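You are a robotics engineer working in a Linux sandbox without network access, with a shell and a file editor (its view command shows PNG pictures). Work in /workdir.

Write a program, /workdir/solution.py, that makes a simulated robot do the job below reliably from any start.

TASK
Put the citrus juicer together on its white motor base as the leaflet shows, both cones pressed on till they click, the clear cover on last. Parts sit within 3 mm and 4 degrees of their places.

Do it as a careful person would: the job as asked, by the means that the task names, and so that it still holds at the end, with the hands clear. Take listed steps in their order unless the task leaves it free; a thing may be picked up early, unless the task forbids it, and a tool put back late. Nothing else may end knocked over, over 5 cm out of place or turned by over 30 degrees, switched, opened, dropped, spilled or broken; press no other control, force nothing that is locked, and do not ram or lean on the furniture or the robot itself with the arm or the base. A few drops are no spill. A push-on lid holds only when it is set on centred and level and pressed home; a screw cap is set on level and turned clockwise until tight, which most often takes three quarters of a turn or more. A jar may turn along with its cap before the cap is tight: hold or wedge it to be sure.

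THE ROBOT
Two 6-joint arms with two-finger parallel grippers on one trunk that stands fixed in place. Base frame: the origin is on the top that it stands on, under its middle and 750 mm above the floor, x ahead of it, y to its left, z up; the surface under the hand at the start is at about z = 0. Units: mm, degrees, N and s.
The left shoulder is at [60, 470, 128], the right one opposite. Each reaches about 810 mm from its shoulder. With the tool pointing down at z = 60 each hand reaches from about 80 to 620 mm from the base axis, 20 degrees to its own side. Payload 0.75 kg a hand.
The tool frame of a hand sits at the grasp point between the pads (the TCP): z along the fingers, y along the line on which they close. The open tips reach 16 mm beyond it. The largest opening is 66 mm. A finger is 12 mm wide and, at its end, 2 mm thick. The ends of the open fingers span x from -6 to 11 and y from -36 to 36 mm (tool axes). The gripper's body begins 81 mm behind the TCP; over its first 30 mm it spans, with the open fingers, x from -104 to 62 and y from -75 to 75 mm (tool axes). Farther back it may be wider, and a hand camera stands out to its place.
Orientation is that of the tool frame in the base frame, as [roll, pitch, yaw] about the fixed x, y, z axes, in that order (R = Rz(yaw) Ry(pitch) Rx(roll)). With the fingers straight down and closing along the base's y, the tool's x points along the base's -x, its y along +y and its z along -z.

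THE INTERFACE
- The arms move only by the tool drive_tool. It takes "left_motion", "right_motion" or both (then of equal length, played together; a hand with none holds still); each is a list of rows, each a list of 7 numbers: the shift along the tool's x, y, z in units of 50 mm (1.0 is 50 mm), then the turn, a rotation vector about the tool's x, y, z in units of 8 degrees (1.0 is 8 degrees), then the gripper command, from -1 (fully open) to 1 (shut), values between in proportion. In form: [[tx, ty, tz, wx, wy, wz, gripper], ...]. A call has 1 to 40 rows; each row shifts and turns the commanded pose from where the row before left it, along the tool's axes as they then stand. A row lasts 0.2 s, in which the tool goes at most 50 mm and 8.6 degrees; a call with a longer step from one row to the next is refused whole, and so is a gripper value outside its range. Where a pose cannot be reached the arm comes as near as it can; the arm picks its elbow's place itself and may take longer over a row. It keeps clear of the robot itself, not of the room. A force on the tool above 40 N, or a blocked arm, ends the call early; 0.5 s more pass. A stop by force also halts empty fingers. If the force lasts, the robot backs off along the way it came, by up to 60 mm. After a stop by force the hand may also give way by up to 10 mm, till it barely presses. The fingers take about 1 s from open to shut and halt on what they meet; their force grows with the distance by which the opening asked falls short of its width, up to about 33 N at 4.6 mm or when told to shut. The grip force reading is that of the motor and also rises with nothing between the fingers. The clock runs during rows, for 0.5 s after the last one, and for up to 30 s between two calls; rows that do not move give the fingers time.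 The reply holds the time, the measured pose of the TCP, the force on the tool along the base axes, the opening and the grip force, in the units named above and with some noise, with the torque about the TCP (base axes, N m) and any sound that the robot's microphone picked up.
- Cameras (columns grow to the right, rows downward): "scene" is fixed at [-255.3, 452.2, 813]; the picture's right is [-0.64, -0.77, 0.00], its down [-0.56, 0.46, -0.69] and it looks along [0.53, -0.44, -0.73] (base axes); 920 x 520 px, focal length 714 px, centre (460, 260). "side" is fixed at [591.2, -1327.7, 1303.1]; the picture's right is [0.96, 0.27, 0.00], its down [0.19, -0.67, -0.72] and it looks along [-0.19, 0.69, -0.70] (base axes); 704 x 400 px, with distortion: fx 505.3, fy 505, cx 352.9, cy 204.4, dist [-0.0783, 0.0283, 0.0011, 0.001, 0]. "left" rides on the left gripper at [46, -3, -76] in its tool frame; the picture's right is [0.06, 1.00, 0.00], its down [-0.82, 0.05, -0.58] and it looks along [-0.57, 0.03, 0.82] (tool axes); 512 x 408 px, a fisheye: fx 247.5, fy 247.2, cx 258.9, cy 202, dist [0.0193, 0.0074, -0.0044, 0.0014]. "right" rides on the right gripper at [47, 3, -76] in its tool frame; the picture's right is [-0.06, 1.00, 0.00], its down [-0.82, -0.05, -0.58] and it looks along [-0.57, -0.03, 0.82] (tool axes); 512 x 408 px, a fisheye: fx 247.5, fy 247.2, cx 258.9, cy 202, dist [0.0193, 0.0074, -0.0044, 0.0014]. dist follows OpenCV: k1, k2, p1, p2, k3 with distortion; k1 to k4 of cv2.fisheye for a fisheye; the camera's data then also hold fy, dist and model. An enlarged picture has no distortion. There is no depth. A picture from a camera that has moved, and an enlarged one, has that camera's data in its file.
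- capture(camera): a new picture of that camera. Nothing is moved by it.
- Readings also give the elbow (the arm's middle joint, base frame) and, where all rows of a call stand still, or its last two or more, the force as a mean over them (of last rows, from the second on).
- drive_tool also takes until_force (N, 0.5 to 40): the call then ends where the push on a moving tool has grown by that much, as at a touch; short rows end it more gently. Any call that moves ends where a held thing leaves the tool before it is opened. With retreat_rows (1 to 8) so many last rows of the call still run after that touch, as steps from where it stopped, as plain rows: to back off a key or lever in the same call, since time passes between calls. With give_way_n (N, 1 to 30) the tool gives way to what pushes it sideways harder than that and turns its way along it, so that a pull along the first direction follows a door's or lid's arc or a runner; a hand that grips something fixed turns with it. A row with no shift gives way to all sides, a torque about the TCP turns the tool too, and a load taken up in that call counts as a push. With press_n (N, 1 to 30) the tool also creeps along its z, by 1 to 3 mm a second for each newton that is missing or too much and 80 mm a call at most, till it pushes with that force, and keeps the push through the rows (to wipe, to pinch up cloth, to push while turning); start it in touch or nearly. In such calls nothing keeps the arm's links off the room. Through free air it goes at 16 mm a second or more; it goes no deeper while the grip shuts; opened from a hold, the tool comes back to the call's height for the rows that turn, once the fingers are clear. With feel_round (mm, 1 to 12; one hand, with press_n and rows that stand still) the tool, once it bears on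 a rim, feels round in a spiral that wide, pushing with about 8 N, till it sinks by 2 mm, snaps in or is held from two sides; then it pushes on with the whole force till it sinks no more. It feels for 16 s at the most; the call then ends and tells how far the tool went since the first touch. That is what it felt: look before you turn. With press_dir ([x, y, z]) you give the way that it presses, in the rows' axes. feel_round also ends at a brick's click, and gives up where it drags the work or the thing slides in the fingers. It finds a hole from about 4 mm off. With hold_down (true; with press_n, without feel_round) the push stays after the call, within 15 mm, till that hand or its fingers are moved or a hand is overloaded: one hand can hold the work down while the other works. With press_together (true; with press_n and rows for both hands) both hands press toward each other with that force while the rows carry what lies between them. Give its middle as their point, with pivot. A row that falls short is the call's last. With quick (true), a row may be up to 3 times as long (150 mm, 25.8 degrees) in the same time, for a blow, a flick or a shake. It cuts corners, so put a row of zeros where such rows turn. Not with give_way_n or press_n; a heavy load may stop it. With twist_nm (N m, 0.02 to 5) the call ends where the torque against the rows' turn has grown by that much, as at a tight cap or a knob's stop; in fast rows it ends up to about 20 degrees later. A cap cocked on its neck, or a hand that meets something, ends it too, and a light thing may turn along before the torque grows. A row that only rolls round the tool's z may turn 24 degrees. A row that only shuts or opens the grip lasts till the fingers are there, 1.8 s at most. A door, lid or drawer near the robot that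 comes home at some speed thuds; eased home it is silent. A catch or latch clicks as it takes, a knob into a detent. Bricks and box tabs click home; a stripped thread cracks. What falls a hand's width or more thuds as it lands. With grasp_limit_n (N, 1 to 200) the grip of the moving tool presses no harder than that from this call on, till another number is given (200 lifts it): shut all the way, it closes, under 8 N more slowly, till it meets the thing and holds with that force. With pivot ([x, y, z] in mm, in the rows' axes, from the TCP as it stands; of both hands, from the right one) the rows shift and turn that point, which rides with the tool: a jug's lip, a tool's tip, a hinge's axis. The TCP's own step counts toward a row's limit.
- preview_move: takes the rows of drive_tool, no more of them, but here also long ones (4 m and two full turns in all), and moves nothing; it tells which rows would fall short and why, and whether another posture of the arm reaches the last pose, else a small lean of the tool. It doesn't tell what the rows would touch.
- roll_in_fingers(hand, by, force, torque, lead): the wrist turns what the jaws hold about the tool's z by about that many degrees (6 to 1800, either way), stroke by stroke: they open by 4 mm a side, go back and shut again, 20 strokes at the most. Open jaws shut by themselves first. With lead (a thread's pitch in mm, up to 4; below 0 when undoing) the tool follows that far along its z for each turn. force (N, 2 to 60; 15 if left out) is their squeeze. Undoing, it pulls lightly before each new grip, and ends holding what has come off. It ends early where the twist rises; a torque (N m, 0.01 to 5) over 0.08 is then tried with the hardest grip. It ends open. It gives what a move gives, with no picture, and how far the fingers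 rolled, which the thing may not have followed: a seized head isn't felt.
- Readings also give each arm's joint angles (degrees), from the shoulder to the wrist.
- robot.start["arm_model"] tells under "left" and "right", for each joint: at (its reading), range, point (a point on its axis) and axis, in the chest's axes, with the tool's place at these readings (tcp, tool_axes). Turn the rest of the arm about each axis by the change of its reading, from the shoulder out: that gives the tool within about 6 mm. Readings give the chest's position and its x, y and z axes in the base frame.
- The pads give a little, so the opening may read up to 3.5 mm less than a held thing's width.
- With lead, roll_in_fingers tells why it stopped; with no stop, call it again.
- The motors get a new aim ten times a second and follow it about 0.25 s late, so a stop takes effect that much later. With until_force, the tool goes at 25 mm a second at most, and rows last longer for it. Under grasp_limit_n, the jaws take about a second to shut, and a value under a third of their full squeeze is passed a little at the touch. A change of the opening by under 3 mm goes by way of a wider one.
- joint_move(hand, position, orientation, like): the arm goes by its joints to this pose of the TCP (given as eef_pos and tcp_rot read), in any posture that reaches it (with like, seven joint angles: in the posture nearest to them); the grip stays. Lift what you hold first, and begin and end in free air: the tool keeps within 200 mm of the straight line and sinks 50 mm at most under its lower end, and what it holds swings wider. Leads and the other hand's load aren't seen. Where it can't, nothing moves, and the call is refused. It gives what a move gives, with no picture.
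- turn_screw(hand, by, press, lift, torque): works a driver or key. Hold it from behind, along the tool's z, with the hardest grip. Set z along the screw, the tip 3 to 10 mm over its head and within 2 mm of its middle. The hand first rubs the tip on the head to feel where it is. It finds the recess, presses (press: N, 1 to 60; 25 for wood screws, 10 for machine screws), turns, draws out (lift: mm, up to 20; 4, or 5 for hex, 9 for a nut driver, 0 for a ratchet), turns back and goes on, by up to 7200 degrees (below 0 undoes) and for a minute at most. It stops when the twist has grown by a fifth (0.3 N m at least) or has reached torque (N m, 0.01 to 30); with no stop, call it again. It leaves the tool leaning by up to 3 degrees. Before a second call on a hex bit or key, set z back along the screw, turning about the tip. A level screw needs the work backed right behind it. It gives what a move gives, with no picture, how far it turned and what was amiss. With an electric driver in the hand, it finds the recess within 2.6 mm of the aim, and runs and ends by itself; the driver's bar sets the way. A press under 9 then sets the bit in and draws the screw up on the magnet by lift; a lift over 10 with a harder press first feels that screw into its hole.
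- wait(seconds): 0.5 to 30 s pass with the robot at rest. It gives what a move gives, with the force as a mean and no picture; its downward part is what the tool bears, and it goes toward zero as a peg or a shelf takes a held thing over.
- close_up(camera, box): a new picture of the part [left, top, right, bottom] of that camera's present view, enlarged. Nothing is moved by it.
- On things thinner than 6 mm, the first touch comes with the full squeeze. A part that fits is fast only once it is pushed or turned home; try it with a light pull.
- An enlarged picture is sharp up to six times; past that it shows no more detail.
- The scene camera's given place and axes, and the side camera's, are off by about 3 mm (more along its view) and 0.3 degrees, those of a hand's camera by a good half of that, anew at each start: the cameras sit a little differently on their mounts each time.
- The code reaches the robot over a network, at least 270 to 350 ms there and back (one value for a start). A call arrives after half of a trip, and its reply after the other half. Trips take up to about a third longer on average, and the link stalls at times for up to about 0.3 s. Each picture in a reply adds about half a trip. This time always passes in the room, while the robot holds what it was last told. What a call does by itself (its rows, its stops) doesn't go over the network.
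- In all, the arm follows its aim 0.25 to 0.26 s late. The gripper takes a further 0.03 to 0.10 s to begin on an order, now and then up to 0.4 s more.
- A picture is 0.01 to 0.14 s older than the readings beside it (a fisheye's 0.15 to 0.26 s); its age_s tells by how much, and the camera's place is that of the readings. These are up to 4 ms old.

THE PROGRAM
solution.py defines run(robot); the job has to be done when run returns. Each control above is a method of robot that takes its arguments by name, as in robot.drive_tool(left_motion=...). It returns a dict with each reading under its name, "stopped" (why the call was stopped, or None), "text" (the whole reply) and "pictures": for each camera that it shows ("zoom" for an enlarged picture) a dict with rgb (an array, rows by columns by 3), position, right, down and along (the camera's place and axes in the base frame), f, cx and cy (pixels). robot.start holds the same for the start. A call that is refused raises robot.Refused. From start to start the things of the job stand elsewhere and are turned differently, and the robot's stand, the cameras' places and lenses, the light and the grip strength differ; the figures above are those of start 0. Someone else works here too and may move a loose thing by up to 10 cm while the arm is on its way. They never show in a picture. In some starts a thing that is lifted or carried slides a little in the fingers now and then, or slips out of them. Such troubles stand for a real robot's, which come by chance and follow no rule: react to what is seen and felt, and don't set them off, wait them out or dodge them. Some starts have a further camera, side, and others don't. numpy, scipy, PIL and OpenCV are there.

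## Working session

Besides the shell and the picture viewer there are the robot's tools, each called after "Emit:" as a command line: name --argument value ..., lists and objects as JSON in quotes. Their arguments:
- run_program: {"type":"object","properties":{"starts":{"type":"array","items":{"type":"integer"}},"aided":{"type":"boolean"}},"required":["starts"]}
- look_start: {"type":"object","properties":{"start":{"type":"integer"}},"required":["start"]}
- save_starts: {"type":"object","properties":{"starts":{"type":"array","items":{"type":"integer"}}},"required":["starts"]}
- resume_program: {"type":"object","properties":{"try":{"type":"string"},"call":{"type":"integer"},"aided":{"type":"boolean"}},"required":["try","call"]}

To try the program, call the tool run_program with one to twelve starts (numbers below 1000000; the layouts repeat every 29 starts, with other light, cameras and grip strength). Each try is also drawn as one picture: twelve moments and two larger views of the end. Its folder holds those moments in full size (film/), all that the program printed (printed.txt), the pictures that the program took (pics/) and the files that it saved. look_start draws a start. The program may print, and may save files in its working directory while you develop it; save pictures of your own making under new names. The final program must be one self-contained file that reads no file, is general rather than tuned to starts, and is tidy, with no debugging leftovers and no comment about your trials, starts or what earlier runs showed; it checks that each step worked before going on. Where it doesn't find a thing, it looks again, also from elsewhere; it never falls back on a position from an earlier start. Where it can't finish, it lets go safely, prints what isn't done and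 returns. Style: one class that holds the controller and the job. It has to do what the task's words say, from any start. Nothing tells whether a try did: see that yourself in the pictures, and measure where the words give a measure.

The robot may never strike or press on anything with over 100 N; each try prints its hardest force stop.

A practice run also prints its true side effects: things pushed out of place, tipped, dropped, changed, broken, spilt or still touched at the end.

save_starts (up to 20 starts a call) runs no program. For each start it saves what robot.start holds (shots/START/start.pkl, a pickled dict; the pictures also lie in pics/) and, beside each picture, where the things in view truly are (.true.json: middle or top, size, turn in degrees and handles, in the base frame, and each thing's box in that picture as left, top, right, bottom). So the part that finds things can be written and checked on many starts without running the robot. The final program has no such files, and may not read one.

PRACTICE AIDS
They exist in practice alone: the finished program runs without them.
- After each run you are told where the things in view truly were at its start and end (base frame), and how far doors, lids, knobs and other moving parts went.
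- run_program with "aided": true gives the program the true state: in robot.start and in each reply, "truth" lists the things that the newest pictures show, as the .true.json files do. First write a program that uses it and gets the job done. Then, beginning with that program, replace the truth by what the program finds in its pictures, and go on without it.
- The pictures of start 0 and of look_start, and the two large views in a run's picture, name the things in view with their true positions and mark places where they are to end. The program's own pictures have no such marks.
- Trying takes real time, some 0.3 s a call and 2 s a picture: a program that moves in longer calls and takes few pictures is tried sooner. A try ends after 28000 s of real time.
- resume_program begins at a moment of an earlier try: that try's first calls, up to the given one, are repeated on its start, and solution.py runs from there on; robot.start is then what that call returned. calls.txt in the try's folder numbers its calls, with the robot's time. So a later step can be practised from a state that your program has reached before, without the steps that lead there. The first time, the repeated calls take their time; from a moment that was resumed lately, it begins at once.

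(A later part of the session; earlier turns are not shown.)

Emit:
run_program --starts '[64,66,57,62]' --aided true

```text
start 64: the program ran to its end; ended at 867 s after 452 calls; force stops 0; side effects: juicer sweep is still touched; picture: runs/030_start64/film.png
truly, at the start (base frame, mm): juicer motor base middle [238.0, -56.0, 29.0], turned -90.0 degrees; drive spindle middle [384.0, 10.0, 48.0], turned 115.0 degrees; juicer jug middle [178.0, 142.0, 30.0], turned -67.0 degrees; pulp strainer middle [173.0, -237.0, 11.0], turned 114.0 degrees; pulp sweep middle [331.0, 269.0, 8.0], turned -173.0 degrees; juicer cover middle [309.0, -437.0, 40.0], turned 19.0 degrees; small juicing cone middle [366.0, -180.0, 17.0], turned 8.0 degrees; large juicing cone middle [333.0, 136.0, 24.0], turned 103.0 degrees; mill spring middle [218.0, 370.0, 8.0], turned 90.0 degrees; pepper mill knob middle [298.0, 390.0, 9.0], turned 90.0 degrees; leaflet middle [563.0, -32.0, 133.0], turned -100.0 degrees; pepper mill foot middle [213.0, 443.0, 10.0], turned 90.0 degrees; pepper grinder ring middle [313.0, 465.0, 7.0], turned 90.0 degrees; pepper mill body middle [233.0, 530.0, 44.0], turned 90.0 degrees; pepper mill head middle [333.0, 553.0, 17.0], turned -90.0 degrees
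truly, at the end (base frame, mm): juicer motor base middle [234.0, -59.0, 29.0], turned -85.0 degrees; drive spindle middle [235.0, -59.0, 86.0], turned 123.0 degrees; juicer jug middle [220.0, -57.0, 82.0], turned -8.0 degrees; pulp strainer middle [234.0, -59.0, 111.0], turned -170.0 degrees; pulp sweep middle [237.0, -70.0, 158.0], turned -78.0 degrees; juicer cover middle [309.0, -437.0, 40.0], turned 19.0 degrees; small juicing cone middle [366.0, -180.0, 17.0], turned 8.0 degrees; large juicing cone middle [333.0, 136.0, 24.0], turned 103.0 degrees; leaflet middle [563.0, -32.0, 133.0], turned -100.0 degrees; spinach cannelloni middle [162.0, -722.0, 22.0], turned -91.0 degrees; mill spring middle [218.0, 370.0, 8.0], turned 90.0 degrees; pepper mill knob middle [298.0, 390.0, 9.0], turned 90.0 degrees
[51 114s] !! shift spindle [39.1 12.7  0. ]
[54 120s] TROUBLE the base is no longer where it stood
  identify ('base', (array([244.3, -59. ,   0. ]), 'err [ 6.3 -3.   0. ] tilt 0.0/0'))
[103 217s] !! shift jug [-19.7  27.8   0. ]
[106 226s] TROUBLE the base is no longer where it stood
  identify ('base', (array([245.6, -58.5,   0. ]), 'err [ 7.6 -2.5  0. ] tilt 0.0/0'))
[162 344s] !! shift strainer [30.5 16.8  0. ]
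[165 351s] TROUBLE the base is no longer where it stood
  identify ('base', (array([245.4, -58. ,  -0. ]), 'err [ 7.4 -2.  -0. ] tilt 0.0/0'))
[222 457s] !! shift sweep [-65.6  35.9   0. ]
[225 465s] TROUBLE the strainer is no longer where it stood
  identify ('strainer', (array([244.3, -58.8,  99.7]), 'err [ 8.3 -0.8 -0.3] tilt 0.0/0'))
[270 552s] TROUBLE the sweep does not go down on its seat
[296 598s] TROUBLE the sweep does not go down on its seat
[326 649s] TROUBLE the sweep does not go down on its seat
[359 704s] TROUBLE the sweep does not go down on its seat
[393 759s] TROUBLE the sweep does not go down on its seat
[422 808s] TROUBLE the sweep does not go down on its seat
[451 860s] TROUBLE the sweep does not go down on its seat
Not in place: sweep, small cone, large cone, cover; the sweep does not go down on its seat.
The hands are not parked: the left arm finds no free way.

start 66: the program ran to its end; ended at 866 s after 393 calls; force stops 0; side effects: none; picture: runs/030_start66/film.png
truly, at the start (base frame, mm): juicer motor base middle [291.0, 18.0, 29.0], turned -91.0 degrees; drive spindle middle [369.0, -81.0, 48.0], turned 95.0 degrees; juicer jug middle [276.0, 185.0, 30.0], turned -180.0 degrees; pulp strainer middle [251.0, -152.0, 11.0], turned -105.0 degrees; pulp sweep middle [376.0, 340.0, 8.0], turned -176.0 degrees; juicer cover middle [238.0, -348.0, 40.0], turned 31.0 degrees; small juicing cone middle [502.0, -170.0, 17.0], turned 171.0 degrees; large juicing cone middle [430.0, 107.0, 24.0], turned 113.0 degrees; mill spring middle [268.0, 420.0, 8.0], turned 90.0 degrees; pepper mill knob middle [348.0, 440.0, 9.0], turned 90.0 degrees; leaflet middle [588.0, 99.0, 133.0], turned -88.0 degrees; pepper mill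 foot middle [263.0, 493.0, 10.0], turned 90.0 degrees; pepper grinder ring middle [363.0, 515.0, 7.0], turned 90.0 degrees; pepper mill body middle [283.0, 580.0, 44.0], turned 90.0 degrees; pepper mill head middle [383.0, 603.0, 17.0], turned -90.0 degrees
truly, at the end (base frame, mm): juicer motor base middle [291.0, 18.0, 29.0], turned -91.0 degrees; drive spindle middle [291.0, 17.0, 87.0], turned 102.0 degrees; juicer jug middle [308.0, 17.0, 82.0], turned 178.0 degrees; pulp strainer middle [293.0, 17.0, 111.0], turned -98.0 degrees; pulp sweep middle [280.0, 17.0, 112.0], turned 180.0 degrees; juicer cover middle [293.0, 16.0, 156.0], turned 174.0 degrees; small juicing cone middle [292.0, 17.0, 139.0], turned 144.0 degrees; large juicing cone middle [292.0, 17.0, 149.0], turned 115.0 degrees; pepper mill knob middle [348.0, 440.0, 9.0], turned 90.0 degrees; mill spring middle [268.0, 420.0, 8.0], turned 90.0 degrees; pepper mill body middle [283.0, 580.0, 44.0], turned 90.0 degrees; pepper mill foot middle [263.0, 493.0, 10.0], turned 90.0 degrees; pepper grinder ring middle [363.0, 515.0, 7.0], turned 90.0 degrees; pepper mill head middle [383.0, 603.0, 17.0], turned -90.0 degrees; pepper grinder shaft middle [398.0, 695.0, 69.0], turned -90.0 degrees; spinach cannelloni middle [212.0, -672.0, 22.0], turned -91.0 degrees
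[34 93s] !! shift spindle [89.1  2.5  0. ]
[37 98s] TROUBLE the base is no longer where it stood
  identify ('base', (array([285.3,  18.1,   0. ]), 'err [-5.7  0.1  0. ] tilt 0.0/0'))
[89 206s] !! shift jug [-50.7 -62.5   0. ]
[92 216s] TROUBLE the base is no longer where it stood
  identify ('base', (array([284.1,  17.6,   0. ]), 'err [-7.9 -0.4  0. ] tilt 0.0/0'))
[153 338s] !! shift strainer [59.1 15.9  0. ]
[156 346s] TROUBLE the base is no longer where it stood
  identify ('base', (array([284.5,  16.6,  -0. ]), 'err [-6.5 -1.4 -0. ] tilt 0.0/0'))
[208 455s] !! shift sweep [67.3 28.2  0. ]
[211 463s] TROUBLE the strainer is no longer where it stood
  identify ('strainer', (array([284.9,  17.7,  99.7]), 'err [-8.1  0.7 -0.3] tilt 0.0/0'))
[255 559s] !! shift small cone [ 45.2 -32.5   0. ]
[258 568s] TROUBLE the strainer is no longer where it stood
  identify ('strainer', (array([285.4,  16. ,  99.7]), 'err [-7.6 -1.  -0.3] tilt 0.0/0'))
[282 624s] !! drive_tool None ['heard: snap']
[307 672s] !! shift large cone [-20.1 -69.4   0. ]
[310 680s] TROUBLE the strainer is no longer where it stood
  identify ('strainer', (array([284.6,  17.6,  99.7]), 'err [-8.4  0.6 -0.3] tilt 0.0/0'))
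[335 736s] !! drive_tool None ['heard: snap']
[354 774s] !! shift cover [-10.8 -27.4   0. ]
[358 787s] TROUBLE the strainer is no longer where it stood
  identify ('strainer', (array([285.9,  15.9,  99.7]), 'err [-6.1 -1.1 -0.3] tilt 0.0/0'))

start 57: the program ran to its end; ended at 1014 s after 469 calls; force stops 0; side effects: none; picture: runs/030_start57/film.png
truly, at the start (base frame, mm): juicer motor base middle [222.0, -77.0, 29.0], turned -79.0 degrees; drive spindle middle [385.0, 0.0, 48.0], turned 83.0 degrees; juicer jug middle [151.0, 147.0, 30.0], turned -145.0 degrees; pulp strainer middle [51.0, -150.0, 11.0], turned -176.0 degrees; pulp sweep middle [464.0, 236.0, 8.0], turned -75.0 degrees; juicer cover middle [310.0, -455.0, 40.0], turned 61.0 degrees; small juicing cone middle [321.0, -316.0, 17.0], turned 166.0 degrees; large juicing cone middle [362.0, -120.0, 24.0], turned -150.0 degrees; leaflet middle [556.0, -126.0, 133.0], turned -96.0 degrees; pepper mill knob middle [298.0, 390.0, 9.0], turned 90.0 degrees; mill spring middle [218.0, 370.0, 8.0], turned 90.0 degrees; pepper grinder ring middle [313.0, 465.0, 7.0], turned 90.0 degrees; pepper mill foot middle [213.0, 443.0, 10.0], turned 90.0 degrees
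truly, at the end (base frame, mm): juicer motor base middle [222.0, -77.0, 29.0], turned -79.0 degrees; drive spindle middle [222.0, -77.0, 86.0], turned 98.0 degrees; juicer jug middle [234.0, -66.0, 82.0], turned -142.0 degrees; pulp strainer middle [221.0, -76.0, 111.0], turned 128.0 degrees; pulp sweep middle [227.0, -66.0, 112.0], turned 61.0 degrees; juicer cover middle [220.0, -76.0, 156.0], turned 130.0 degrees; small juicing cone middle [222.0, -77.0, 139.0], turned -152.0 degrees; large juicing cone middle [222.0, -77.0, 149.0], turned -90.0 degrees; pepper mill body middle [233.0, 530.0, 44.0], turned 90.0 degrees; pepper grinder ring middle [313.0, 465.0, 7.0], turned 90.0 degrees; pepper mill knob middle [298.0, 390.0, 9.0], turned 90.0 degrees; pepper mill head middle [333.0, 553.0, 17.0], turned -90.0 degrees; pepper mill foot middle [213.0, 443.0, 10.0], turned 90.0 degrees; mill spring middle [218.0, 370.0, 8.0], turned 90.0 degrees; pepper grinder shaft middle [348.0, 645.0, 69.0], turned -90.0 degrees; leaflet middle [517.0, 675.0, 133.0], turned -90.0 degrees
[35 95s] !! shift spindle [-38.5  37.8   0. ]
[38 101s] TROUBLE the base is no longer where it stood
  identify ('base', (array([219.8, -77.2,  -0. ]), 'err [-2.2 -0.2 -0. ] tilt 0.0/0'))
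[82 197s] !! shift jug [67.  56.5  0. ]
[85 204s] TROUBLE the base is no longer where it stood
  identify ('base', (array([220.4, -75.9,   0. ]), 'err [-1.6  1.1  0. ] tilt 0.0/0'))
[145 338s] !! shift strainer [-18.4 -33.1   0. ]
[149 356s] TROUBLE the base is no longer where it stood
  identify ('base', (array([220.9, -77.1,  -0. ]), 'err [-1.1 -0.1 -0. ] tilt 0.0/0'))
[206 469s] !! shift sweep [ 46.5 -11.8   0. ]
[219 497s] TROUBLE the sweep cannot be put on as it is held
[240 541s] TROUBLE the strainer is no longer where it stood
  identify ('strainer', (array([218.7, -74.6,  99.7]), 'err [-1.3  1.4 -0.3] tilt 0.0/0'))
[286 641s] !! shift small cone [-79.8  12.    0. ]
[289 651s] TROUBLE the strainer is no longer where it stood
  identify ('strainer', (array([220.3, -76.4,  99.7]), 'err [ 0.3 -0.4 -0.3] tilt 0.0/0'))
[312 705s] !! drive_tool None ['heard: snap']
[334 746s] !! shift large cone [-49.2   1.2   0. ]
[337 755s] TROUBLE the strainer is no longer where it stood
  identify ('strainer', (array([219.8, -76.7,  99.7]), 'err [-0.2 -0.7 -0.3] tilt 0.0/0'))
[364 813s] !! drive_tool None ['heard: snap']
[382 847s] !! shift cover [-17.3  57.1   0. ]
[385 856s] TROUBLE the strainer is no longer where it stood
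  identify ('strainer', None)
  identify ('strainer', (array([218.9, -74.3,  99.7]), 'err [-2.1  0.7 -0.3] tilt 0.0/0'))
[425 935s] TROUBLE the cover sits off centre

start 62: the program ran to its end; ended at 1342 s after 640 calls; force stops 0; side effects: none; picture: runs/030_start62/film.png
truly, at the start (base frame, mm): juicer motor base middle [173.0, 20.0, 29.0], turned 16.0 degrees; drive spindle middle [296.0, 6.0, 48.0], turned 106.0 degrees; juicer jug middle [146.0, 225.0, 30.0], turned -12.0 degrees; pulp strainer middle [219.0, -167.0, 11.0], turned 89.0 degrees; pulp sweep middle [338.0, 289.0, 8.0], turned 50.0 degrees; juicer cover middle [232.0, -363.0, 40.0], turned -133.0 degrees; small juicing cone middle [352.0, -140.0, 17.0], turned -10.0 degrees; large juicing cone middle [316.0, 84.0, 24.0], turned 38.0 degrees; leaflet middle [541.0, -20.0, 133.0], turned -95.0 degrees; pepper mill knob middle [298.0, 440.0, 9.0], turned 90.0 degrees; mill spring middle [218.0, 420.0, 8.0], turned 90.0 degrees; pepper grinder ring middle [313.0, 515.0, 7.0], turned 90.0 degrees; pepper mill foot middle [213.0, 493.0, 10.0], turned 90.0 degrees; pepper mill body middle [233.0, 580.0, 44.0], turned 90.0 degrees; pepper mill head middle [333.0, 603.0, 17.0], turned -90.0 degrees; pepper grinder shaft middle [348.0, 695.0, 69.0], turned -90.0 degrees
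truly, at the end (base frame, mm): juicer motor base middle [156.0, 35.0, 29.0], turned 20.0 degrees; drive spindle middle [156.0, 35.0, 87.0], turned 149.0 degrees; juicer jug middle [140.0, 39.0, 82.0], turned -11.0 degrees; pulp strainer middle [155.0, 35.0, 111.0], turned 95.0 degrees; pulp sweep middle [133.0, 43.0, 125.0], turned 117.0 degrees; juicer cover middle [232.0, -363.0, 40.0], turned -133.0 degrees; small juicing cone middle [163.0, 8.0, 121.0], turned -94.0 degrees; large juicing cone middle [316.0, 84.0, 24.0], turned 38.0 degrees; pepper mill knob middle [298.0, 440.0, 9.0], turned 90.0 degrees; pepper grinder ring middle [313.0, 515.0, 7.0], turned 90.0 degrees; pepper mill body middle [233.0, 580.0, 44.0], turned 90.0 degrees; pepper mill foot middle [213.0, 493.0, 10.0], turned 90.0 degrees; pepper mill head middle [333.0, 603.0, 17.0], turned -90.0 degrees; pepper grinder shaft middle [348.0, 695.0, 69.0], turned -90.0 degrees; spinach cannelloni middle [162.0, -672.0, 22.0], turned -91.0 degrees; shaft holder middle [348.0, 725.0, 6.0], turned -90.0 degrees
[36 96s] !! shift spindle [14.7 46.6  0. ]
[39 102s] TROUBLE the base is no longer where it stood
  identify ('base', (array([176.5,  20.4,   0. ]), 'err [3.5 0.4 0. ] tilt 0.0/0'))
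[98 220s] !! shift jug [82.9 27.7  0. ]
[101 226s] TROUBLE the base is no longer where it stood
  identify ('base', (array([175.9,  20.3,   0. ]), 'err [2.9 0.3 0. ] tilt 0.0/0'))
[158 337s] !! shift strainer [71.2 39.   0. ]
[161 345s] TROUBLE the base is no longer where it stood
  identify ('base', (array([176.1,  19.2,  -0. ]), 'err [ 3.1 -0.8 -0. ] tilt 0.0/0'))
[217 454s] !! shift sweep [ 73.8 -20.7   0. ]
[220 462s] TROUBLE the strainer is no longer where it stood
  identify ('strainer', (array([176. ,  23.3,  99.7]), 'err [ 3.   1.3 -0.3] tilt 0.0/0'))
[286 587s] !! shift small cone [-79.8  12.    0. ]
[296 607s] TROUBLE the small cone cannot be put on as it is held
[314 642s] TROUBLE the strainer is no longer where it stood
  identify ('strainer', (array([160.4,  17.5,  99.7]), 'err [  4.4 -15.5   9.7] tilt 0.0/15'))
  identify ('large cone', (array([318.8,  84.8,  -0. ]), 'err [ 2.8  0.8 -0. ] tilt 0.0/0'))
[359 738s] TROUBLE the small cone is not seen in its place
  identify ('small cone', None)
  identify ('small cone', None)
  identify ('small cone', None)
  identify ('small cone', None)
[416 864s] TROUBLE the small cone is not to be found
  identify ('small cone', None)
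  identify ('small cone', None)
  identify ('small cone', None)
  identify ('small cone', None)
[472 985s] TROUBLE the small cone is not to be found
  identify ('small cone', None)
  identify ('small cone', None)
  identify ('small cone', None)
  identify ('small cone', None)
[528 1105s] TROUBLE the small cone is not to be found
  identify ('small cone', None)
  identify ('small cone', None)
  identify ('small cone', None)
  identify ('small cone', None)
[584 1223s] TROUBLE the small cone is not to be found
  identify ('small cone', None)
  identify ('small cone', None)
  identify ('small cone', None)
  identify ('small cone', None)
[640 1342s] TROUBLE the small cone is not to be found
Not in place: small cone, large cone, cover; the small cone is not to be found.
```

```bash
cd /workdir; awk '/plan sweep/{f=1} f' runs/030_start64/log.txt | cut -c1-190 | head -110
```

```text
[209 429s] plan sweep left lean -10 cost 1.3 q [ 38.3  23.9  99.8  -3.   68.1 -19.3] 0.9s
[212 441s]   l measure sweep share 1.00 n 83 seen 1.0 surp 1.2 OK shift [ 0.2  0.3 -0.   0.  -0.   1.6] err [ 7.  -0.9 -0. ] tilt 0.0/0 yaw -1
[214 445s]   l measure sweep share 0.87 n 97 seen 1.0 surp 1.2 OK shift [ 0.4  0.3  0.3 -0.2 -0.   0.8] err [ 7.1 -0.7 -0. ] tilt 0.0/0 yaw -0
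[217 451s]     nudge [  0.2   1.2 -10. ] -> [-0.4 -0.9  0.3 -0.1  0.3  0.2] way [-0.  1.  1. -1. -1.  0.] bias [-1 -2  0  1  3 -1]
[218 452s]     nudge [-0.4 -0.9 -4.2] -> [ 0.6 -0.   0.  -0.1 -0.1  0. ] way [-0.   1.   0.3  1.  -1.   0. ] bias [-2 -2  0  1  2 -1]
[219 452s]   l measure sweep share 0.89 n 104 seen 1.0 surp 0.9 OK shift [-0.2 -0.1  0.3 -0.1 -0.1  0.1] err [ 7.  -0.8  0. ] tilt 0.0/0 yaw -0
[222 457s]   gauge sweep True share 0.98 n 103 change(tool) [ 1.2  3.1 -1.5  1.   1.   0.8] opening 2.1 err [6.9 0.2 1.5] tilt 1.8/1 yaw 1
[222 457s] !! shift sweep [-65.6  35.9   0. ]
[224 465s]   gauge sweep True share 0.30 n 31 change(tool) [-10.6   0.   22.2  -0.6 -35.2  -0.6] opening 2.1 err [10.7  0.1 36.5] tilt 35.5/35 yaw -9
[225 465s]   l measure strainer share 0.09 n 18 seen 0.6 surp 0.8 NO shift [ 0.6 -0.3  0.4 -0.1 -0.1  0. ] err [-55.6  35.5   0.4] tilt 0.1/0
[225 465s] TROUBLE the strainer is no longer where it stood
[225 465s] checkpoint trouble225
[233 489s]   r measure small cone share 0.66 n 21 seen 1.0 surp 0.8 NO shift [-0.8 -0.8 -0.4 -0.1  0.1 -0.1] err [ 7.8 -1.2 -0. ] tilt 0.0/0
[233 489s]   r measure small cone share 0.53 n 17 seen 1.0 surp 0.9 NO shift [-0.9 -0.8 -0.5 -0.1  0.1  0. ] err [ 7.8 -1.2 -0. ] tilt 0.0/0
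[233 489s]   r measure large cone share 1.00 n 32 seen 1.0 surp 0.5 OK shift [-0.3 -0.5 -0.7 -0.1  0.   0. ] err [ 7.8 -1.3 -0. ] tilt 0.0/0
[233 489s]   r measure cover share 1.00 n 81 seen 1.0 surp 0.7 OK shift [ 0.4  0.1 -0.4  0.   0.1  0.1] err [ 8.6 -2.  -0. ] tilt 0.0/0
[233 489s]   r measure small cone share 0.94 n 17 seen 0.6 surp 0.6 OK shift [-0.6 -0.4 -0.3 -0.   0.1  0. ] err [ 7.8 -1.3 -0. ] tilt 0.0/0
[233 489s]   r measure cover share 1.00 n 58 seen 0.7 surp 0.7 OK shift [-0.3  0.2 -0.5  0.1  0.2  0. ] err [ 8.7 -2.  -0. ] tilt 0.0/0
[233 489s]   r measure strainer share 0.85 n 122 seen 0.8 surp 0.2 OK shift [ 1.6  0.9  0.1  0.   0.1 -0. ] err [ 8.3 -0.8 -0.3] tilt 0.0/0
[233 489s]   r measure strainer share 0.83 n 79 seen 0.5 surp 0.2 OK shift [ 0.1 -0.1  0.   0.   0.  -0. ] err [ 8.3 -0.8 -0.3] tilt 0.0/0
[233 489s] identify strainer (array([244.3, -58.8,  99.7]), 'err [ 8.3 -0.8 -0.3] tilt 0.0/0')
[235 499s]   gauge sweep True share 0.83 n 114 change(tool) [-6.3  0.2  5.3 -1.  -9.1 -0.9] opening 2.1 err [ 7.  -0.1 11.1] tilt 9.4/10 yaw -0
[236 499s]   l measure spindle share 0.82 n 9 seen 1.0 surp 0.6 NO shift [-0.4  1.  -0.1 -0.1 -0.1 -0.1] err [ 9.3 -0.8  0. ] tilt 0.0/1
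[236 499s]   l measure strainer share 0.89 n 236 seen 0.7 surp 1.0 OK shift [-0.7  0.9  0.4  0.  -0.2 -0. ] err [ 7.8 -0.1 -0.3] tilt 0.0/0
[236 499s]   l measure small cone share 0.76 n 26 seen 1.0 surp 1.1 OK shift [ 0.9  1.1 -0.6  0.1  0.1  0.3] err [ 7.9 -1.1 -0. ] tilt 0.0/0
[236 499s]   l measure cover share 0.98 n 46 seen 0.6 surp 0.6 OK shift [-0.4 -0.4  0.6 -0.1 -0.  -0. ] err [ 8.7 -1.9 -0. ] tilt 0.0/0
[237 505s]     nudge [-4.3 -0.5 -3.9] -> [-6.6  0.8  0.2  0.3  0.6 -0.6] way [-1.   0.7  1.   1.  -1.  -1. ] bias [-1 -1 -2  2  5  2]
[238 507s]     nudge [-6.6  0.8  0.2] -> [ 0.9 -1.4  0.8 -0.4 -0.3  0.4] way [1.  0.7 0.3 0.  1.  1. ] bias [ 0 -1 -3  2  4  2]
[239 508s]     nudge [ 0.9 -1.4  0.8] -> [-0.5  0.7 -0.2  0.2 -0.   0.2] way [ 0.   0.7  0.3  1.  -1.  -1. ] bias [-1 -1 -3  2  4  1]
[240 509s]     nudge [-0.5  0.7 -0.2] -> [ 0.2 -0.8  1.3 -0.1  0.2  0.5] way [ 0.   0.7  0.3 -1.   1.  -0. ] bias [-1 -1 -3  4  4  2]
[241 510s]     nudge [ 0.2 -0.8  1.3] -> [ 0.   0.9 -0.3  0.3 -0.1  0.2] way [ 0.   0.7  0.3  1.  -1.  -0. ] bias [-1 -1 -3  3  5  2]
[242 512s]     nudge [ 0.   0.9 -0.3] -> [ 0.4 -0.5  0.9 -0.  -0.1  0.5] way [ 0.   0.7  0.3 -1.   1.  -0. ] bias [-1 -2 -3  3  3  2]
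[243 513s]     nudge [ 0.4 -0.5  0.9] -> [ 0.4  1.2 -0.7  0.4 -0.3  0.3] way [ 0.   0.7  0.3  1.  -1.  -0. ] bias [-1 -2 -3  1  4  2]
[244 514s]     nudge [ 0.4  1.2 -0.7] -> [-0.1  0.3  0.9  0.1 -0.1  0.4] way [-1.   0.7  0.3 -1.   1.  -0. ] bias [-1 -2 -3  1  5  3]
[245 516s]     nudge [-0.1  0.3 -3.6] -> [ 0.1 -1.1  0.4 -0.2  0.   0.7] way [-0.   1.   0.3 -1.   0.  -1. ] bias [-1 -1 -4  3  4  2]
[246 517s]     nudge [ 0.1 -1.1 -1.2] -> [ 0.1  0.4 -0.7  0.3 -0.1  0.5] way [-0.   0.7  1.   1.  -1.  -1. ] bias [-1 -1 -3  2  4  3]
[247 518s]     nudge [ 0.1  0.4 -1.6] -> [-0.  -0.2 -0.5  0.1  0.1  0.5] way [-0.   1.   0.3 -1.  -0.  -0. ] bias [-1 -1 -4  2  4  3]
[247 518s]   gate 135 calls 11 [243.6 -57.9 131.5]
[248 520s]     nudge [-0.  -0.2 -6.5] -> [ 0.  -0.2 -1.6  0.3  0.1  0.2] way [-0.   0.7  1.   1.  -1.  -1. ] bias [-1 -1 -1  3  2  4]
[249 522s]     nudge [ 0.  -0.2 -3.6] -> [-0.9  0.4  0.2  0.1 -0.  -0. ] way [-0.   1.   0.3  0.  -1.  -0. ] bias [-1 -1 -2  3  4  4]
[250 523s]     nudge [-0.9  0.4 -1.2] -> [-0.3  0.2 -0.1  0.2 -0.1  0. ] way [-0.   0.7  1.   1.  -1.  -1. ] bias [-1 -1 -1  3  4  4]
[251 524s]     nudge [-0.3  0.2 -3.6] -> [ 0.  -0.1 -1.6  0.1 -0.2  0.1] way [-0.   1.   0.3  0.  -0.  -1. ] bias [-1  1 -2  3  4  2]
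[252 526s]     nudge [ 0.  -0.1 -1.7] -> [-0.1 -0.1  0.7 -0.  -0.3  0.1] way [-0.   1.   0.3  0.  -1.  -1. ] bias [-1  0 -2  3  4  1]
[252 526s]   gate 122 calls 5 [243.7 -58.1 117.3]
[253 527s]     nudge [-0.1 -0.1 -4. ] -> [ 0.2  0.7 -4.2  0.6 -0.2  0.5] way [-0.   1.   0.3  0.  -1.  -1. ] bias [-1  2 -2  0  4  1]
[254 528s]     nudge [ 0.2  0.7 -1.3] -> [ 0.1  0.8 -1.3  0.5 -0.3  0.4] way [-0.   0.7  0.3 -1.  -0.   1. ] bias [-1  2 -2 -2  4  2]
[255 530s]     nudge [ 0.1  0.8 -1.3] -> [ 0.9 -0.2 -1.1  0.  -0.6  0.4] way [-0.   0.7  0.3 -1.   1.   1. ] bias [-1  2 -2 -3  2  0]
[256 530s]   gauge sweep True share 0.73 n 119 change(tool) [-0.   0.1 -0.  -0.1 -0.  -0.1] opening 2.1 err [ 6.5 -1.5  1.3] tilt 0.7/1 yaw 1
[257 530s]   l measure spindle share 0.68 n 15 seen 1.0 surp 1.0 OK shift [-0.8  0.4  0.1 -0.1 -0.2 -0. ] err [ 8.  -0.9  0. ] tilt 0.1/1
[257 530s]   l measure jug share 0.17 n 1 seen 0.2 surp 0.0 NO shift [ 0.  0.  0.  0. -0.  0.] err [ 7.7 -0.2  0. ] tilt 0.0/0 yaw 7
[257 530s]   l measure strainer share 0.93 n 323 seen 0.8 surp 1.9 OK shift [-0.8  0.2  0.3 -0.1 -0.4 -0. ] err [ 8.3 -1.2 -0.2] tilt 0.0/0
[257 530s]   l measure small cone share 0.74 n 26 seen 1.0 surp 1.2 OK shift [ 0.9  0.4 -0.1  0.   0.   0.1] err [ 8.  -1.  -0.1] tilt 0.0/0
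[257 530s]   l measure cover share 0.83 n 63 seen 1.0 surp 0.7 OK shift [ 0.8 -0.2  0.1  0.   0.   0. ] err [ 8.7 -1.9 -0.1] tilt 0.0/0
[258 536s]     nudge [-0.   0.2 -4. ] -> [ 0.3  1.3 -4.6  0.6 -0.8  0.4] way [-0.   0.7  1.   1.  -1.  -1. ] bias [-1  0  1  0  1 -1]
[259 538s]     nudge [ 0.3  1.3 -1.3] -> [ 0.4  1.4 -1.5  0.8 -0.8  0.4] way [-0.   0.7  0.3 -1.   1.  -0. ] bias [-1  0  0 -4  2  1]
[260 539s]     nudge [ 0.4  1.4 -1.3] -> [ 0.4  1.1 -0.9  0.5 -0.5  0.6] way [-0.   0.7 -1.  -1.   1.   1. ] bias [-1  0  0 -6  3  0]
[261 540s]     nudge [ 0.4  1.1 -1.3] -> [ 0.6  0.9 -1.2  0.6 -0.2  0.8] way [-0.   0.7 -0.3 -1.   0.   0. ] bias [-1  0  0 -6  3  2]
[262 542s]     nudge [ 0.6  0.9 -1.3] -> [ 0.4  0.9 -1.2  0.3 -0.5  0.5] way [-0.   0.7 -0.3 -1.   0.   1. ] bias [-1  0  0 -6  2  2]
[263 543s]     nudge [ 0.4  0.9 -1.3] -> [ 0.3  0.9 -1.3  0.2 -0.4  0.5] way [-0.   0.7 -0.3 -1.   0.   0. ] bias [-1  0  1 -6  2  1]
[264 543s]   gauge sweep True share 0.77 n 127 change(tool) [-0.1 -0.1 -0.   0.2 -0.4  0.4] opening 2.0 err [ 6.5 -1.4  0.1] tilt 0.3/0 yaw 0
[265 543s]   l measure spindle share 0.67 n 14 seen 1.0 surp 0.3 NO shift [-0.1  0.   0.  -0.  -0.1  0. ] err [ 7.8 -0.9 -0. ] tilt 0.0/1
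[265 543s]   l measure jug share 0.29 n 2 seen 0.3 surp 0.2 NO shift [ 0.2 -0.  -0.   0.   0.   0. ] err [ 7.1 -0.2  0. ] tilt 0.0/0 yaw 7
[265 543s]   l measure strainer share 0.93 n 325 seen 0.8 surp 1.7 OK shift [-0.3 -0.4  0.2 -0.1 -0.3  0.1] err [ 7.9 -0.3 -0.2] tilt 0.0/0
[265 543s]   l measure small cone share 0.72 n 23 seen 0.9 surp 0.8 OK shift [ 0.4  0.3 -0.2  0.   0.   0. ] err [ 8.  -0.9 -0.1] tilt 0.0/0
[265 543s]   l measure cover share 0.83 n 63 seen 1.0 surp 0.4 OK shift [ 0.3 -0.1 -0.1  0.  -0.  -0. ] err [ 8.7 -1.9 -0.1] tilt 0.0/0
[266 549s]     nudge [ 0.1  0.8 -1.3] -> [-0.1  0.4 -1.  -0.2  0.   0.3] way [-0.   0.7 -0.3 -1.   1.   1. ] bias [-1  0  1 -6  3 -1]
[267 550s]     nudge [-0.1  0.4 -4. ] -> [ 0.1  0.2 -4.1  0.   0.4  0.8] way [-0.   1.  -0.3 -1.   0.  -1. ] bias [-1  3  1 -6  2 -2]
[268 552s]     nudge [ 0.1  0.2 -4. ] -> [ 0.3  0.1 -4.   0.2  0.5  1. ] way [-0.   1.  -0.3 -0.   0.  -0. ] bias [-1  5  1 -6  2  0]
[269 552s]   gauge sweep True share 0.81 n 134 change(tool) [-0.1 -0.  -0.1  0.3 -0.4  0.4] opening 2.2 err [ 7.4 -1.6 -0.2] tilt 1.1/0 yaw 0
[270 552s]   l measure spindle share 0.71 n 15 seen 1.0 surp 0.3 OK shift [-0.1 -0.   0.  -0.  -0.1 -0. ] err [ 7.6 -0.  -0. ] tilt 0.1/1
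[270 552s]   l measure jug share 0.17 n 1 seen 0.2 surp 0.3 NO shift [ 0.2 -0.1 -0.   0.   0.   0. ] err [ 6.9 -0.4  0. ] tilt 0.0/0 yaw 7
[270 552s]   l measure strainer share 0.93 n 323 seen 0.8 surp 1.0 OK shift [-0.1 -0.1  0.  -0.  -0.4 -0. ] err [ 7.7 -0.4 -0.2] tilt 0.0/0
[270 552s]   l measure small cone share 0.71 n 22 seen 0.9 surp 0.6 OK shift [ 0.3  0.2 -0.1 -0.   0.   0. ] err [ 8.  -0.9 -0.1] tilt 0.0/0
[270 552s]   l measure cover share 0.81 n 63 seen 1.0 surp 0.3 OK shift [ 0.2 -0.1 -0.  -0.   0.  -0. ] err [ 8.8 -1.9 -0.1] tilt 0.0/0
[270 552s] TROUBLE the sweep does not go down on its seat
[270 552s] checkpoint trouble270
[273 561s]   gauge sweep True share 0.76 n 126 change(tool) [ 0.2  0.1 -0.2 -0.3  0.7 -0.7] opening 2.2 err [ 6.1 -0.8  1.6] tilt 1.0/1 yaw 0
[274 561s]   l measure strainer share 0.83 n 192 seen 0.7 surp 4.0 OK shift [-1.   1.3 -0.1  0.2  0.  -0.4] err [ 7.7 -2.2 -0.2] tilt 0.0/0
[274 561s]   l measure small cone share 0.65 n 15 seen 0.7 surp 0.6 NO shift [0.4 0.1 0.  0.  0.  0. ] err [ 8.  -0.9 -0.1] tilt 0.0/0
[274 561s]   l measure cover share 0.89 n 70 seen 1.0 surp 1.5 OK shift [ 0.6 -0.5  0.8  0.   0.   0. ] err [ 8.8 -2.  -0. ] tilt 0.0/0
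[276 568s]     nudge [-1.6 -1.3 -5.5] -> [-0.2 -0.1 -0.7  0.2  0.5  0.4] way [ 1.   1.   0.3 -0.  -1.  -1. ] bias [-1 -1 -3  3  4  3]
[277 570s]     nudge [-0.2 -0.1 -3.6] -> [-0.2  0.6 -2.4  0.1  0.1 -0.1] way [ 0.   0.7  1.   1.  -1.  -0. ] bias [-1 -1 -1  3  2  2]
[278 571s]     nudge [-0.2  0.6 -3.6] -> [-0.1 -0.2  2.5 -0.3  0.1 -0.5] way [ 0.   0.7  1.   0.  -1.  -1. ] bias [-1 -1 -2  3  4  2]
[278 571s]   gate 135 calls 4 [242.6 -57.6 131.3]
[279 573s]     nudge [-0.1 -0.2 -6.3] -> [-0.2  0.3  0.9 -0.   0.1  0.1] way [ 0.   1.   0.3  1.  -1.  -1. ] bias [-1 -2 -3  2  5  4]
[280 575s]     nudge [-0.2  0.3 -3.6] -> [-0.4 -0.5  0.4 -0.4  0.2  0.3] way [ 0.   1.   0.3  0.  -0.  -1. ] bias [-1 -2 -3  4  5  2]
[281 576s]     nudge [-0.4 -0.5 -2.1] -> [0.1 0.4 0.6 0.1 0.1 0. ] way [ 0.   0.7  1.   1.  -1.  -1. ] bias [-1 -2 -4  3  6  4]
[281 576s]   gate 122 calls 3 [242.4 -58.2 117.4]
[282 577s]     nudge [ 0.1  0.4 -4. ] -> [ 1.  -0.1 -3.3  0.1 -0.2  0.3] way [ 0.   1.   0.3 -1.  -0.  -1. ] bias [-1  0 -3  1  4  3]
[283 579s]     nudge [ 1.  -0.1 -1.3] -> [ 1.1 -0.1 -1.1 -0.1 -0.2  0.3] way [ 0.   0.7  0.3 -1.  -1.  -0. ] bias [-1 -1 -3  1  2  2]
[284 580s]     nudge [ 1.1 -0.1 -1.3] -> [ 0.8 -0.2 -1.1 -0.1  0.1  0.4] way [ 0.   0.7  0.3 -1.  -1.  -0. ] bias [-1 -1 -2  0  1  2]
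[285 580s]   gauge sweep True share 0.74 n 121 change(tool) [ 0.   0.1  0.  -0.1  0.1 -0.2] opening 2.2 err [ 6.5 -1.2  0.4] tilt 0.2/1 yaw 1
[286 580s]   l measure spindle share 0.80 n 16 seen 1.0 surp 0.8 OK shift [-0.2 -0.3  0.3  0.1 -0.1 -0.1] err [8.4 0.  0. ] tilt 0.0/1
[286 580s]   l measure jug share 0.14 n 1 seen 0.3 surp 0.3 NO shift [-0.   0.3 -0.1 -0.  -0.  -0. ] err [ 7.8 -0.9  0. ] tilt 0.0/0 yaw 8
[286 580s]   l measure strainer share 0.93 n 323 seen 0.8 surp 2.2 OK shift [ 0.4  0.5  0.2 -0.  -0.4  0.1] err [ 7.7 -1.  -0.2] tilt 0.0/0
[286 580s]   l measure small cone share 0.73 n 24 seen 0.9 surp 0.9 OK shift [ 0.5  0.   0.1 -0.   0.   0. ] err [ 8.  -0.8 -0.1] tilt 0.0/0
[286 580s]   l measure cover share 0.82 n 64 seen 1.0 surp 0.8 OK shift [ 0.5 -0.2  0.2  0.   0.   0. ] err [ 8.8 -2.  -0.1] tilt 0.0/0
[287 586s]     nudge [ 0.9 -0.3 -1.3] -> [-0.2  0.8 -1.4 -0.2  0.   0.2] way [ 0.   0.7  1.  -1.  -1.  -1. ] bias [-1 -2 -2  3  5  2]
[288 588s]     nudge [-0.2  0.8 -1.3] -> [-0.3  0.9 -1.4 -0.1  0.   0.2] way [ 0.   0.7  1.  -1.  -0.  -1. ] bias [-1 -2 -1  1  5  1]
[289 589s]     nudge [-0.3  0.9 -1.3] -> [-0.1  0.9 -1.4 -0.1 -0.   0.3] way [ 0.   0.7  1.  -1.  -0.  -1. ] bias [-1 -2  0  0  5  0]
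[290 589s]   gauge sweep True share 0.73 n 118 change(tool) [-0.  -0.   0.1 -0.  -0.   0. ] opening 2.2 err [ 7.2 -1.5  0.4] tilt 0.1/1 yaw 1
[291 589s]   l measure spindle share 0.75 n 15 seen 1.0 surp 0.6 OK shift [-0.1 -0.1  0.1  0.1 -0.1 -0.1] err [ 7.3 -0.   0. ] tilt 0.1/1
[291 589s]   l measure jug share 0.17 n 1 seen 0.2 surp 0.3 NO shift [ 0.3  0.1 -0.  -0.   0.  -0. ] err [ 7.8 -0.8  0. ] tilt 0.0/0 yaw 8
[291 589s]   l measure strainer share 0.93 n 321 seen 0.8 surp 1.1 OK shift [ 0.1  0.1  0.  -0.  -0.4  0. ] err [ 7.6 -1.  -0.2] tilt 0.0/0
[291 589s]   l measure small cone share 0.76 n 25 seen 0.9 surp 0.7 OK shift [ 0.3  0.1 -0.   0.   0.   0. ] err [ 8.1 -0.8 -0.1] tilt 0.0/0
[291 589s]   l measure cover share 0.86 n 67 seen 1.0 surp 0.4 OK shift [ 0.1 -0.2  0.1  0.  -0.   0. ] err [ 8.8 -2.  -0.1] tilt 0.0/0
[292 595s]     nudge [-0.1  0.8 -1.3] -> [ 0.3  0.6 -1.4 -0.1 -0.1  0.3] way [ 0.   0.7  1.  -1.  -0.  -1. ] bias [-1 -1 -4  1  6  3]
[293 597s]     nudge [ 0.3  0.6 -4. ] -> [ 0.3  0.6 -4.  -0.1 -0.1  0.3] way [ 0.   0.7  1.  -0.  -1.  -1. ] bias [-1 -1  0  1  2 -1]
[294 598s]     nudge [ 0.3  0.6 -4. ] -> [ 0.2  1.  -4.1  0.1 -0.1  0.3] way [ 0.   0.7  1.  -0.  -1.  -1. ] bias [-1 -1  4  0 -1 -3]
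[295 598s]   gauge sweep True share 0.74 n 122 change(tool) [-0.  -0.   0.  -0.1 -0.1 -0.1] opening 2.2 err [ 7.  -0.6  0.5] tilt 0.1/0 yaw -0
```

```bash
cd /workdir; awk '/plan small cone/{f=1} f' runs/030_start62/log.txt | grep -v nudge | cut -c1-190 | head -50; echo; awk '/plan sweep/{f=1} f' runs/030_start57/log.txt | grep -v nudge | cut -c1-190 | head -24
```

```text
[270 553s] plan small cone right lean 0 cost 0.0 q [48.8 26.3 93.7 -1.8 61.   1.3] 1.2s
[273 565s]   r measure base share 0.84 n 93 seen 0.8 surp 0.9 OK shift [-1.2 -1.1  0.   0.1  0.2  0.1] err [ 3.5  0.6 -0. ] tilt 0.0/0
[273 565s]   r measure small cone share 0.75 n 27 seen 1.0 surp 0.9 OK shift [ 0.1 -0.8 -0.2 -0.1  0.   0. ] err [ 3.5  0.2 -0.1] tilt 0.0/0
[275 569s]   r measure small cone share 0.84 n 139 seen 1.0 surp 0.9 OK shift [ 0.3  0.2  0.3  0.1 -0.2  3.5] err [ 3.6  0.2 -0.1] tilt 0.0/0
[282 580s]   r measure small cone share 0.80 n 65 seen 1.0 surp 0.2 OK shift [ 0.   0.1 -0.1  0.  -0.  -0.1] err [ 3.6  0.2 -0.1] tilt 0.0/0
[286 587s]   gauge small cone True share 0.61 n 63 change(tool) [-1.  -1.2 -0.3  0.5 -0.1  0.1] opening 38.7 err [4.  0.6 0.3] tilt 0.5/0
[286 587s] !! shift small cone [-79.8  12.    0. ]
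[293 601s]   release small cone [ 258.4 -172.2 -121.8]
[296 607s] TROUBLE the small cone cannot be put on as it is held
[296 607s] checkpoint trouble296
[296 607s] plan small cone right lean -20 cost 1.8 q [ 52.7  39.1  73.7  -9.5  86.7 -20.9] 1.3s
[298 611s]   r measure small cone share 0.71 n 20 seen 1.0 surp 0.9 OK shift [-0.7 -1.4 -0.2 -0.1  0.  -0. ] err [ 4.6  0.1 -0. ] tilt 0.0/0
[298 611s]   r measure large cone share 1.00 n 34 seen 1.0 surp 0.5 OK shift [ 0.5  0.3  0.1  0.  -0.  -0.1] err [ 3.5 -0.3 -0.1] tilt 0.0/0
[300 615s]   r measure small cone share 1.00 n 138 seen 1.0 surp 0.9 OK shift [-0.5 -0.4  0.8 -0.  -0.  -0. ] err [ 4.1 -0.2  0.5] tilt 0.0/0
[307 626s]   r measure small cone share 0.90 n 83 seen 1.0 surp 0.3 OK shift [ 0.1  0.   0.1 -0.  -0.   0. ] err [ 4.2 -0.2  0.5] tilt 0.0/0
[311 632s]   gauge small cone True share 0.92 n 98 change(tool) [-1.7 -0.5 -1.5  0.5 -0.5  0.2] opening 38.7 err [ 4.5  0.7 -0. ] tilt 0.3/0
[313 642s]   gauge small cone True share 0.91 n 99 change(tool) [-0.1  0.  -0.3  0.2  0.2  0.1] opening 38.7 err [4.9 1.5 1. ] tilt 0.6/0
[314 642s]   r measure strainer share 0.13 n 32 seen 0.7 surp 0.5 NO shift [-0.3  0.1 -0.3 -0.   0.   0. ] err [-58.3  -0.3   9.8] tilt 0.0/15
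[314 642s]   r measure large cone share 0.09 n 3 seen 1.0 surp 0.4 NO shift [-0.1 -0.7 -0.2 -0.1  0.  -0.1] err [ 3.5 -0.2 -0.1] tilt 0.0/0
[314 642s]   r measure cover share 0.50 n 7 seen 0.2 surp 0.8 NO shift [ 1.8  0.5  0.   0.  -0.   0.3] err [ 4.2 -1.3 -0. ] tilt 0.0/0
[314 642s] TROUBLE the strainer is no longer where it stood
[314 642s] checkpoint trouble314
[322 666s]   l measure strainer share 0.41 n 66 seen 1.0 surp 0.3 NO shift [-0.4  2.6 -0.1 -0.  -0.1 -0. ] err [  4.4 -15.5   9.7] tilt 0.0/15
[322 666s] identify strainer (array([160.4,  17.5,  99.7]), 'err [  4.4 -15.5   9.7] tilt 0.0/15')
[322 666s]   l measure large cone share 0.97 n 29 seen 1.0 surp 0.2 OK shift [ 1.4 -3.5 -0.1  0.   0.  -0. ] err [ 2.8  0.8 -0. ] tilt 0.0/0
[322 666s] identify large cone (array([318.8,  84.8,  -0. ]), 'err [ 2.8  0.8 -0. ] tilt 0.0/0')
[324 677s]   gauge small cone True share 0.91 n 99 change(tool) [-0.   0.1 -0.1  0.2  0.1  0.1] opening 38.7 err [4.3 1.4 1.2] tilt 0.6/2
[325 677s]   r measure strainer share 0.37 n 93 seen 0.7 surp 0.6 NO shift [-0.5 13.  -0.3 -0.  -0.   0. ] err [  4.4 -17.5  10.7] tilt 0.0/15
[325 677s]   r measure sweep share 0.25 n 13 seen 0.9 surp 2.3 NO shift [-10.8  56.7   0.    0.    0.   -0.6] err [ 22. -15.  28.] tilt 0.0/62 yaw -8
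[325 677s]   r measure large cone share 0.65 n 17 seen 0.7 surp 0.2 NO shift [ 0.5  0.1  0.1  0.  -0.  -0. ] err [ 2.8  0.8 -0. ] tilt 0.0/0
[325 677s]   r measure cover share 0.79 n 11 seen 0.2 surp 1.1 NO shift [ 2.2  0.1  0.1  0.  -0.   0.4] err [ 4.2 -1.3 -0. ] tilt 0.0/0
[338 702s]   gate 135 calls 13 [160.2  17.  130.4]
[344 711s]   press 3 [ 3.1 -0.5 -4.3] False
[345 711s]   gauge small cone True share 0.66 n 69 change(tool) [ 2.2 -0.3  2.8 -0.3 13.7 -0.1] opening 38.9 err [-0.2  2.1  4.9] tilt 12.3/15
[346 711s]   r measure strainer share 0.84 n 249 seen 0.6 surp 4.6 OK shift [-2.6 20.6  3.1 -0.5 -0.2  0.2] err [ 5.2 -0.3  0.9] tilt 0.0/3
[348 719s]   press 3 [ 1.8 -1.3 -4.2] False
[349 719s]   gauge small cone True share 0.72 n 61 change(tool) [-0.1 -0.1  0.1  0.1  0.2  0. ] opening 38.9 err [1.4 1.2 1.3] tilt 11.5/14
[350 719s]   r measure spindle share 0.55 n 12 seen 0.7 surp 0.7 NO shift [ 0.7  0.2  0.  -0.1  0.1  0.1] err [3.2 0.7 0. ] tilt 0.0/4
[350 719s]   r measure strainer share 0.92 n 259 seen 0.6 surp 3.7 OK shift [ 0.8 -0.6 -0.9 -0.6 -0.3 -0.4] err [ 4.5  1.5 -0.1] tilt 0.0/1
[350 719s]   r measure sweep share 0.18 n 10 seen 0.7 surp 0.3 NO shift [ 0.1  0.2  0.  -0.   0.  -1.4] err [24.9  4.6 32. ] tilt 0.0/60 yaw 7
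[352 727s]   press 3 [ 1.1 -0.6 -3. ] False
[353 727s]   gauge small cone True share 0.69 n 56 change(tool) [-0.1 -0.   0.3  0.6 -0.6  0. ] opening 38.9 err [0.6 1.7 1.3] tilt 10.2/13
[354 727s]   r measure spindle share 0.55 n 16 seen 0.9 surp 0.5 NO shift [ 0.3  0.3 -0.  -0.1  0.   0. ] err [3.5 0.5 0. ] tilt 0.0/3
[354 727s]   r measure strainer share 0.92 n 256 seen 0.6 surp 2.6 OK shift [ 0.4 -0.6 -0.5 -0.2 -0.  -0.2] err [ 3.7  1.4 -0.1] tilt 0.0/0
[354 727s]   r measure sweep share 0.22 n 12 seen 0.7 surp 1.6 NO shift [-0.2 -0.6 -0.   0.  -0.  11.5] err [24.   5.4 32. ] tilt 0.0/62 yaw 7
[354 727s]   release small cone [  7.9 -24.6 -16.5]
[358 738s]   r measure spindle share 0.71 n 17 seen 1.0 surp 1.1 OK shift [ 1.  -0.5 -0.   0.1  0.3 -0. ] err [ 3.4  2.  -0. ] tilt 0.2/0
[358 738s]   r measure strainer share 0.97 n 288 seen 0.9 surp 2.4 OK shift [ 1.2 -1.3 -0.5 -0.2 -0.1 -0.2] err [ 4.4  1.6 -0.2] tilt 0.0/0
[358 738s]   r measure sweep share 0.26 n 15 seen 1.0 surp 1.4 NO shift [-0.  -0.5 -0.   0.   0.  11.2] err [20.5  4.9 28. ] tilt 0.0/48 yaw 3
[358 738s]   r measure small cone share 0.40 n 21 seen 1.0 surp 1.4 NO shift [-1.6  1.7 -0.3  0.  -0.   0. ] err [ 3.6  4.8 18. ] tilt 0.1/0

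[193 438s] plan sweep left lean 24 cost 1.1 q [ 25.   24.5 101.1  26.8  40.6 -67.9] 0.8s
[196 451s]   l measure sweep share 1.00 n 17 seen 0.2 surp 0.6 OK shift [-0.8  0.  -0.1  0.   0.1  0. ] err [-2.7  3.   0. ] tilt 0.0/0 yaw 0
[198 455s]   l measure sweep share 0.99 n 93 seen 1.0 surp 0.7 OK shift [-0.5  0.1  0.2 -0.   0.1  0.4] err [-2.9  3.   0. ] tilt 0.0/0 yaw 0
[203 463s]   l measure spindle share 0.50 n 5 seen 0.4 surp 0.7 NO shift [ 1.4 -0.9  0.4 -0.   0.1  0.2] err [-1.1  1.3 -0. ] tilt 0.1/0
[203 463s]   l measure jug share 0.16 n 6 seen 0.6 surp 0.2 NO shift [-0.4  0.3 -0.1 -0.  -0.  -0.1] err [-0.1  1.   0. ] tilt 0.0/0 yaw 142
[203 463s]   l measure strainer share 0.23 n 7 seen 0.6 surp 0.5 NO shift [-0.9  0.6 -0.4  0.1  0.  -0.1] err [-0.9  1.   0.3] tilt 0.5/0
[203 463s]   l measure sweep share 0.81 n 100 seen 1.0 surp 0.8 OK shift [-0.3  0.   0.2 -0.1 -0.1  0.3] err [-3.1  3.   0. ] tilt 0.0/0 yaw 0
[206 469s]   gauge sweep True share 0.93 n 99 change(tool) [-0.9  0.6 -0.2  0.2 -1.8  0.8] opening 2.0 err [-3.1  3.2  0.8] tilt 1.5/0 yaw 1
[206 469s] !! shift sweep [ 46.5 -11.8   0. ]
[216 490s]   release sweep [ 192.9  337.3 -102.2]
[219 497s] TROUBLE the sweep cannot be put on as it is held
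[219 497s] checkpoint trouble219
[220 499s] plan sweep left lean -10 cost 1.9 q [29.9 42.8 65.3 -1.2 80.4  1. ] 0.7s
[222 503s]   l measure sweep share 1.00 n 74 seen 1.0 surp 0.5 OK shift [-0.9 -0.5 -0.2  0.   0.   0.1] err [-4.   2.8 -0. ] tilt 0.0/0 yaw 0
[224 507s]   l measure sweep share 0.99 n 112 seen 1.0 surp 0.7 OK shift [ 0.2  0.   0.4 -0.4 -0.5 -0. ] err [-4.   2.8  0.1] tilt 0.2/0 yaw 0
[230 517s]   l measure sweep share 0.98 n 115 seen 1.0 surp 0.8 OK shift [ 0.2 -0.1  0.5 -0.3 -0.5 -0.1] err [-3.9  2.8  0.3] tilt 0.4/0 yaw 0
[236 527s]   gauge sweep True share 0.99 n 105 change(tool) [ 0.   0.8 -0.4  0.2  0.5 -0.2] opening 1.9 err [-4.1  3.   1.2] tilt 0.6/0 yaw 0
[239 541s]   gauge sweep True share 0.99 n 105 change(tool) [-0.1  0.   0.1 -0.1 -0.3 -0.1] opening 1.9 err [-0.1  0.8  0.4] tilt 0.6/1 yaw 1
[240 541s]   l measure spindle share 0.65 n 15 seen 1.0 surp 1.1 NO shift [ 1.4 -0.2  0.1 -0.1  0.4 -0.2] err [ 45.5 -10.5  -0. ] tilt 0.1/0
[240 541s]   l measure strainer share 0.12 n 24 seen 0.5 surp 0.4 NO shift [-0.2 -0.2  0.3 -0.1  0.  -0. ] err [ 45.6 -10.9   0.3] tilt 0.5/0
[240 541s] TROUBLE the strainer is no longer where it stood
[240 541s] checkpoint trouble240
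[249 569s]   r measure small cone share 0.47 n 15 seen 1.0 surp 0.2 NO shift [-0.3 -0.2 -0.  -0.   0.  -0. ] err [ 0.6  1.5 -0. ] tilt 0.0/0
[249 569s]   r measure large cone share 0.85 n 23 seen 0.9 surp 0.1 OK shift [-0.   0.1 -0.1  0.   0.   0. ] err [-0.4  1.9 -0. ] tilt 0.0/0
```

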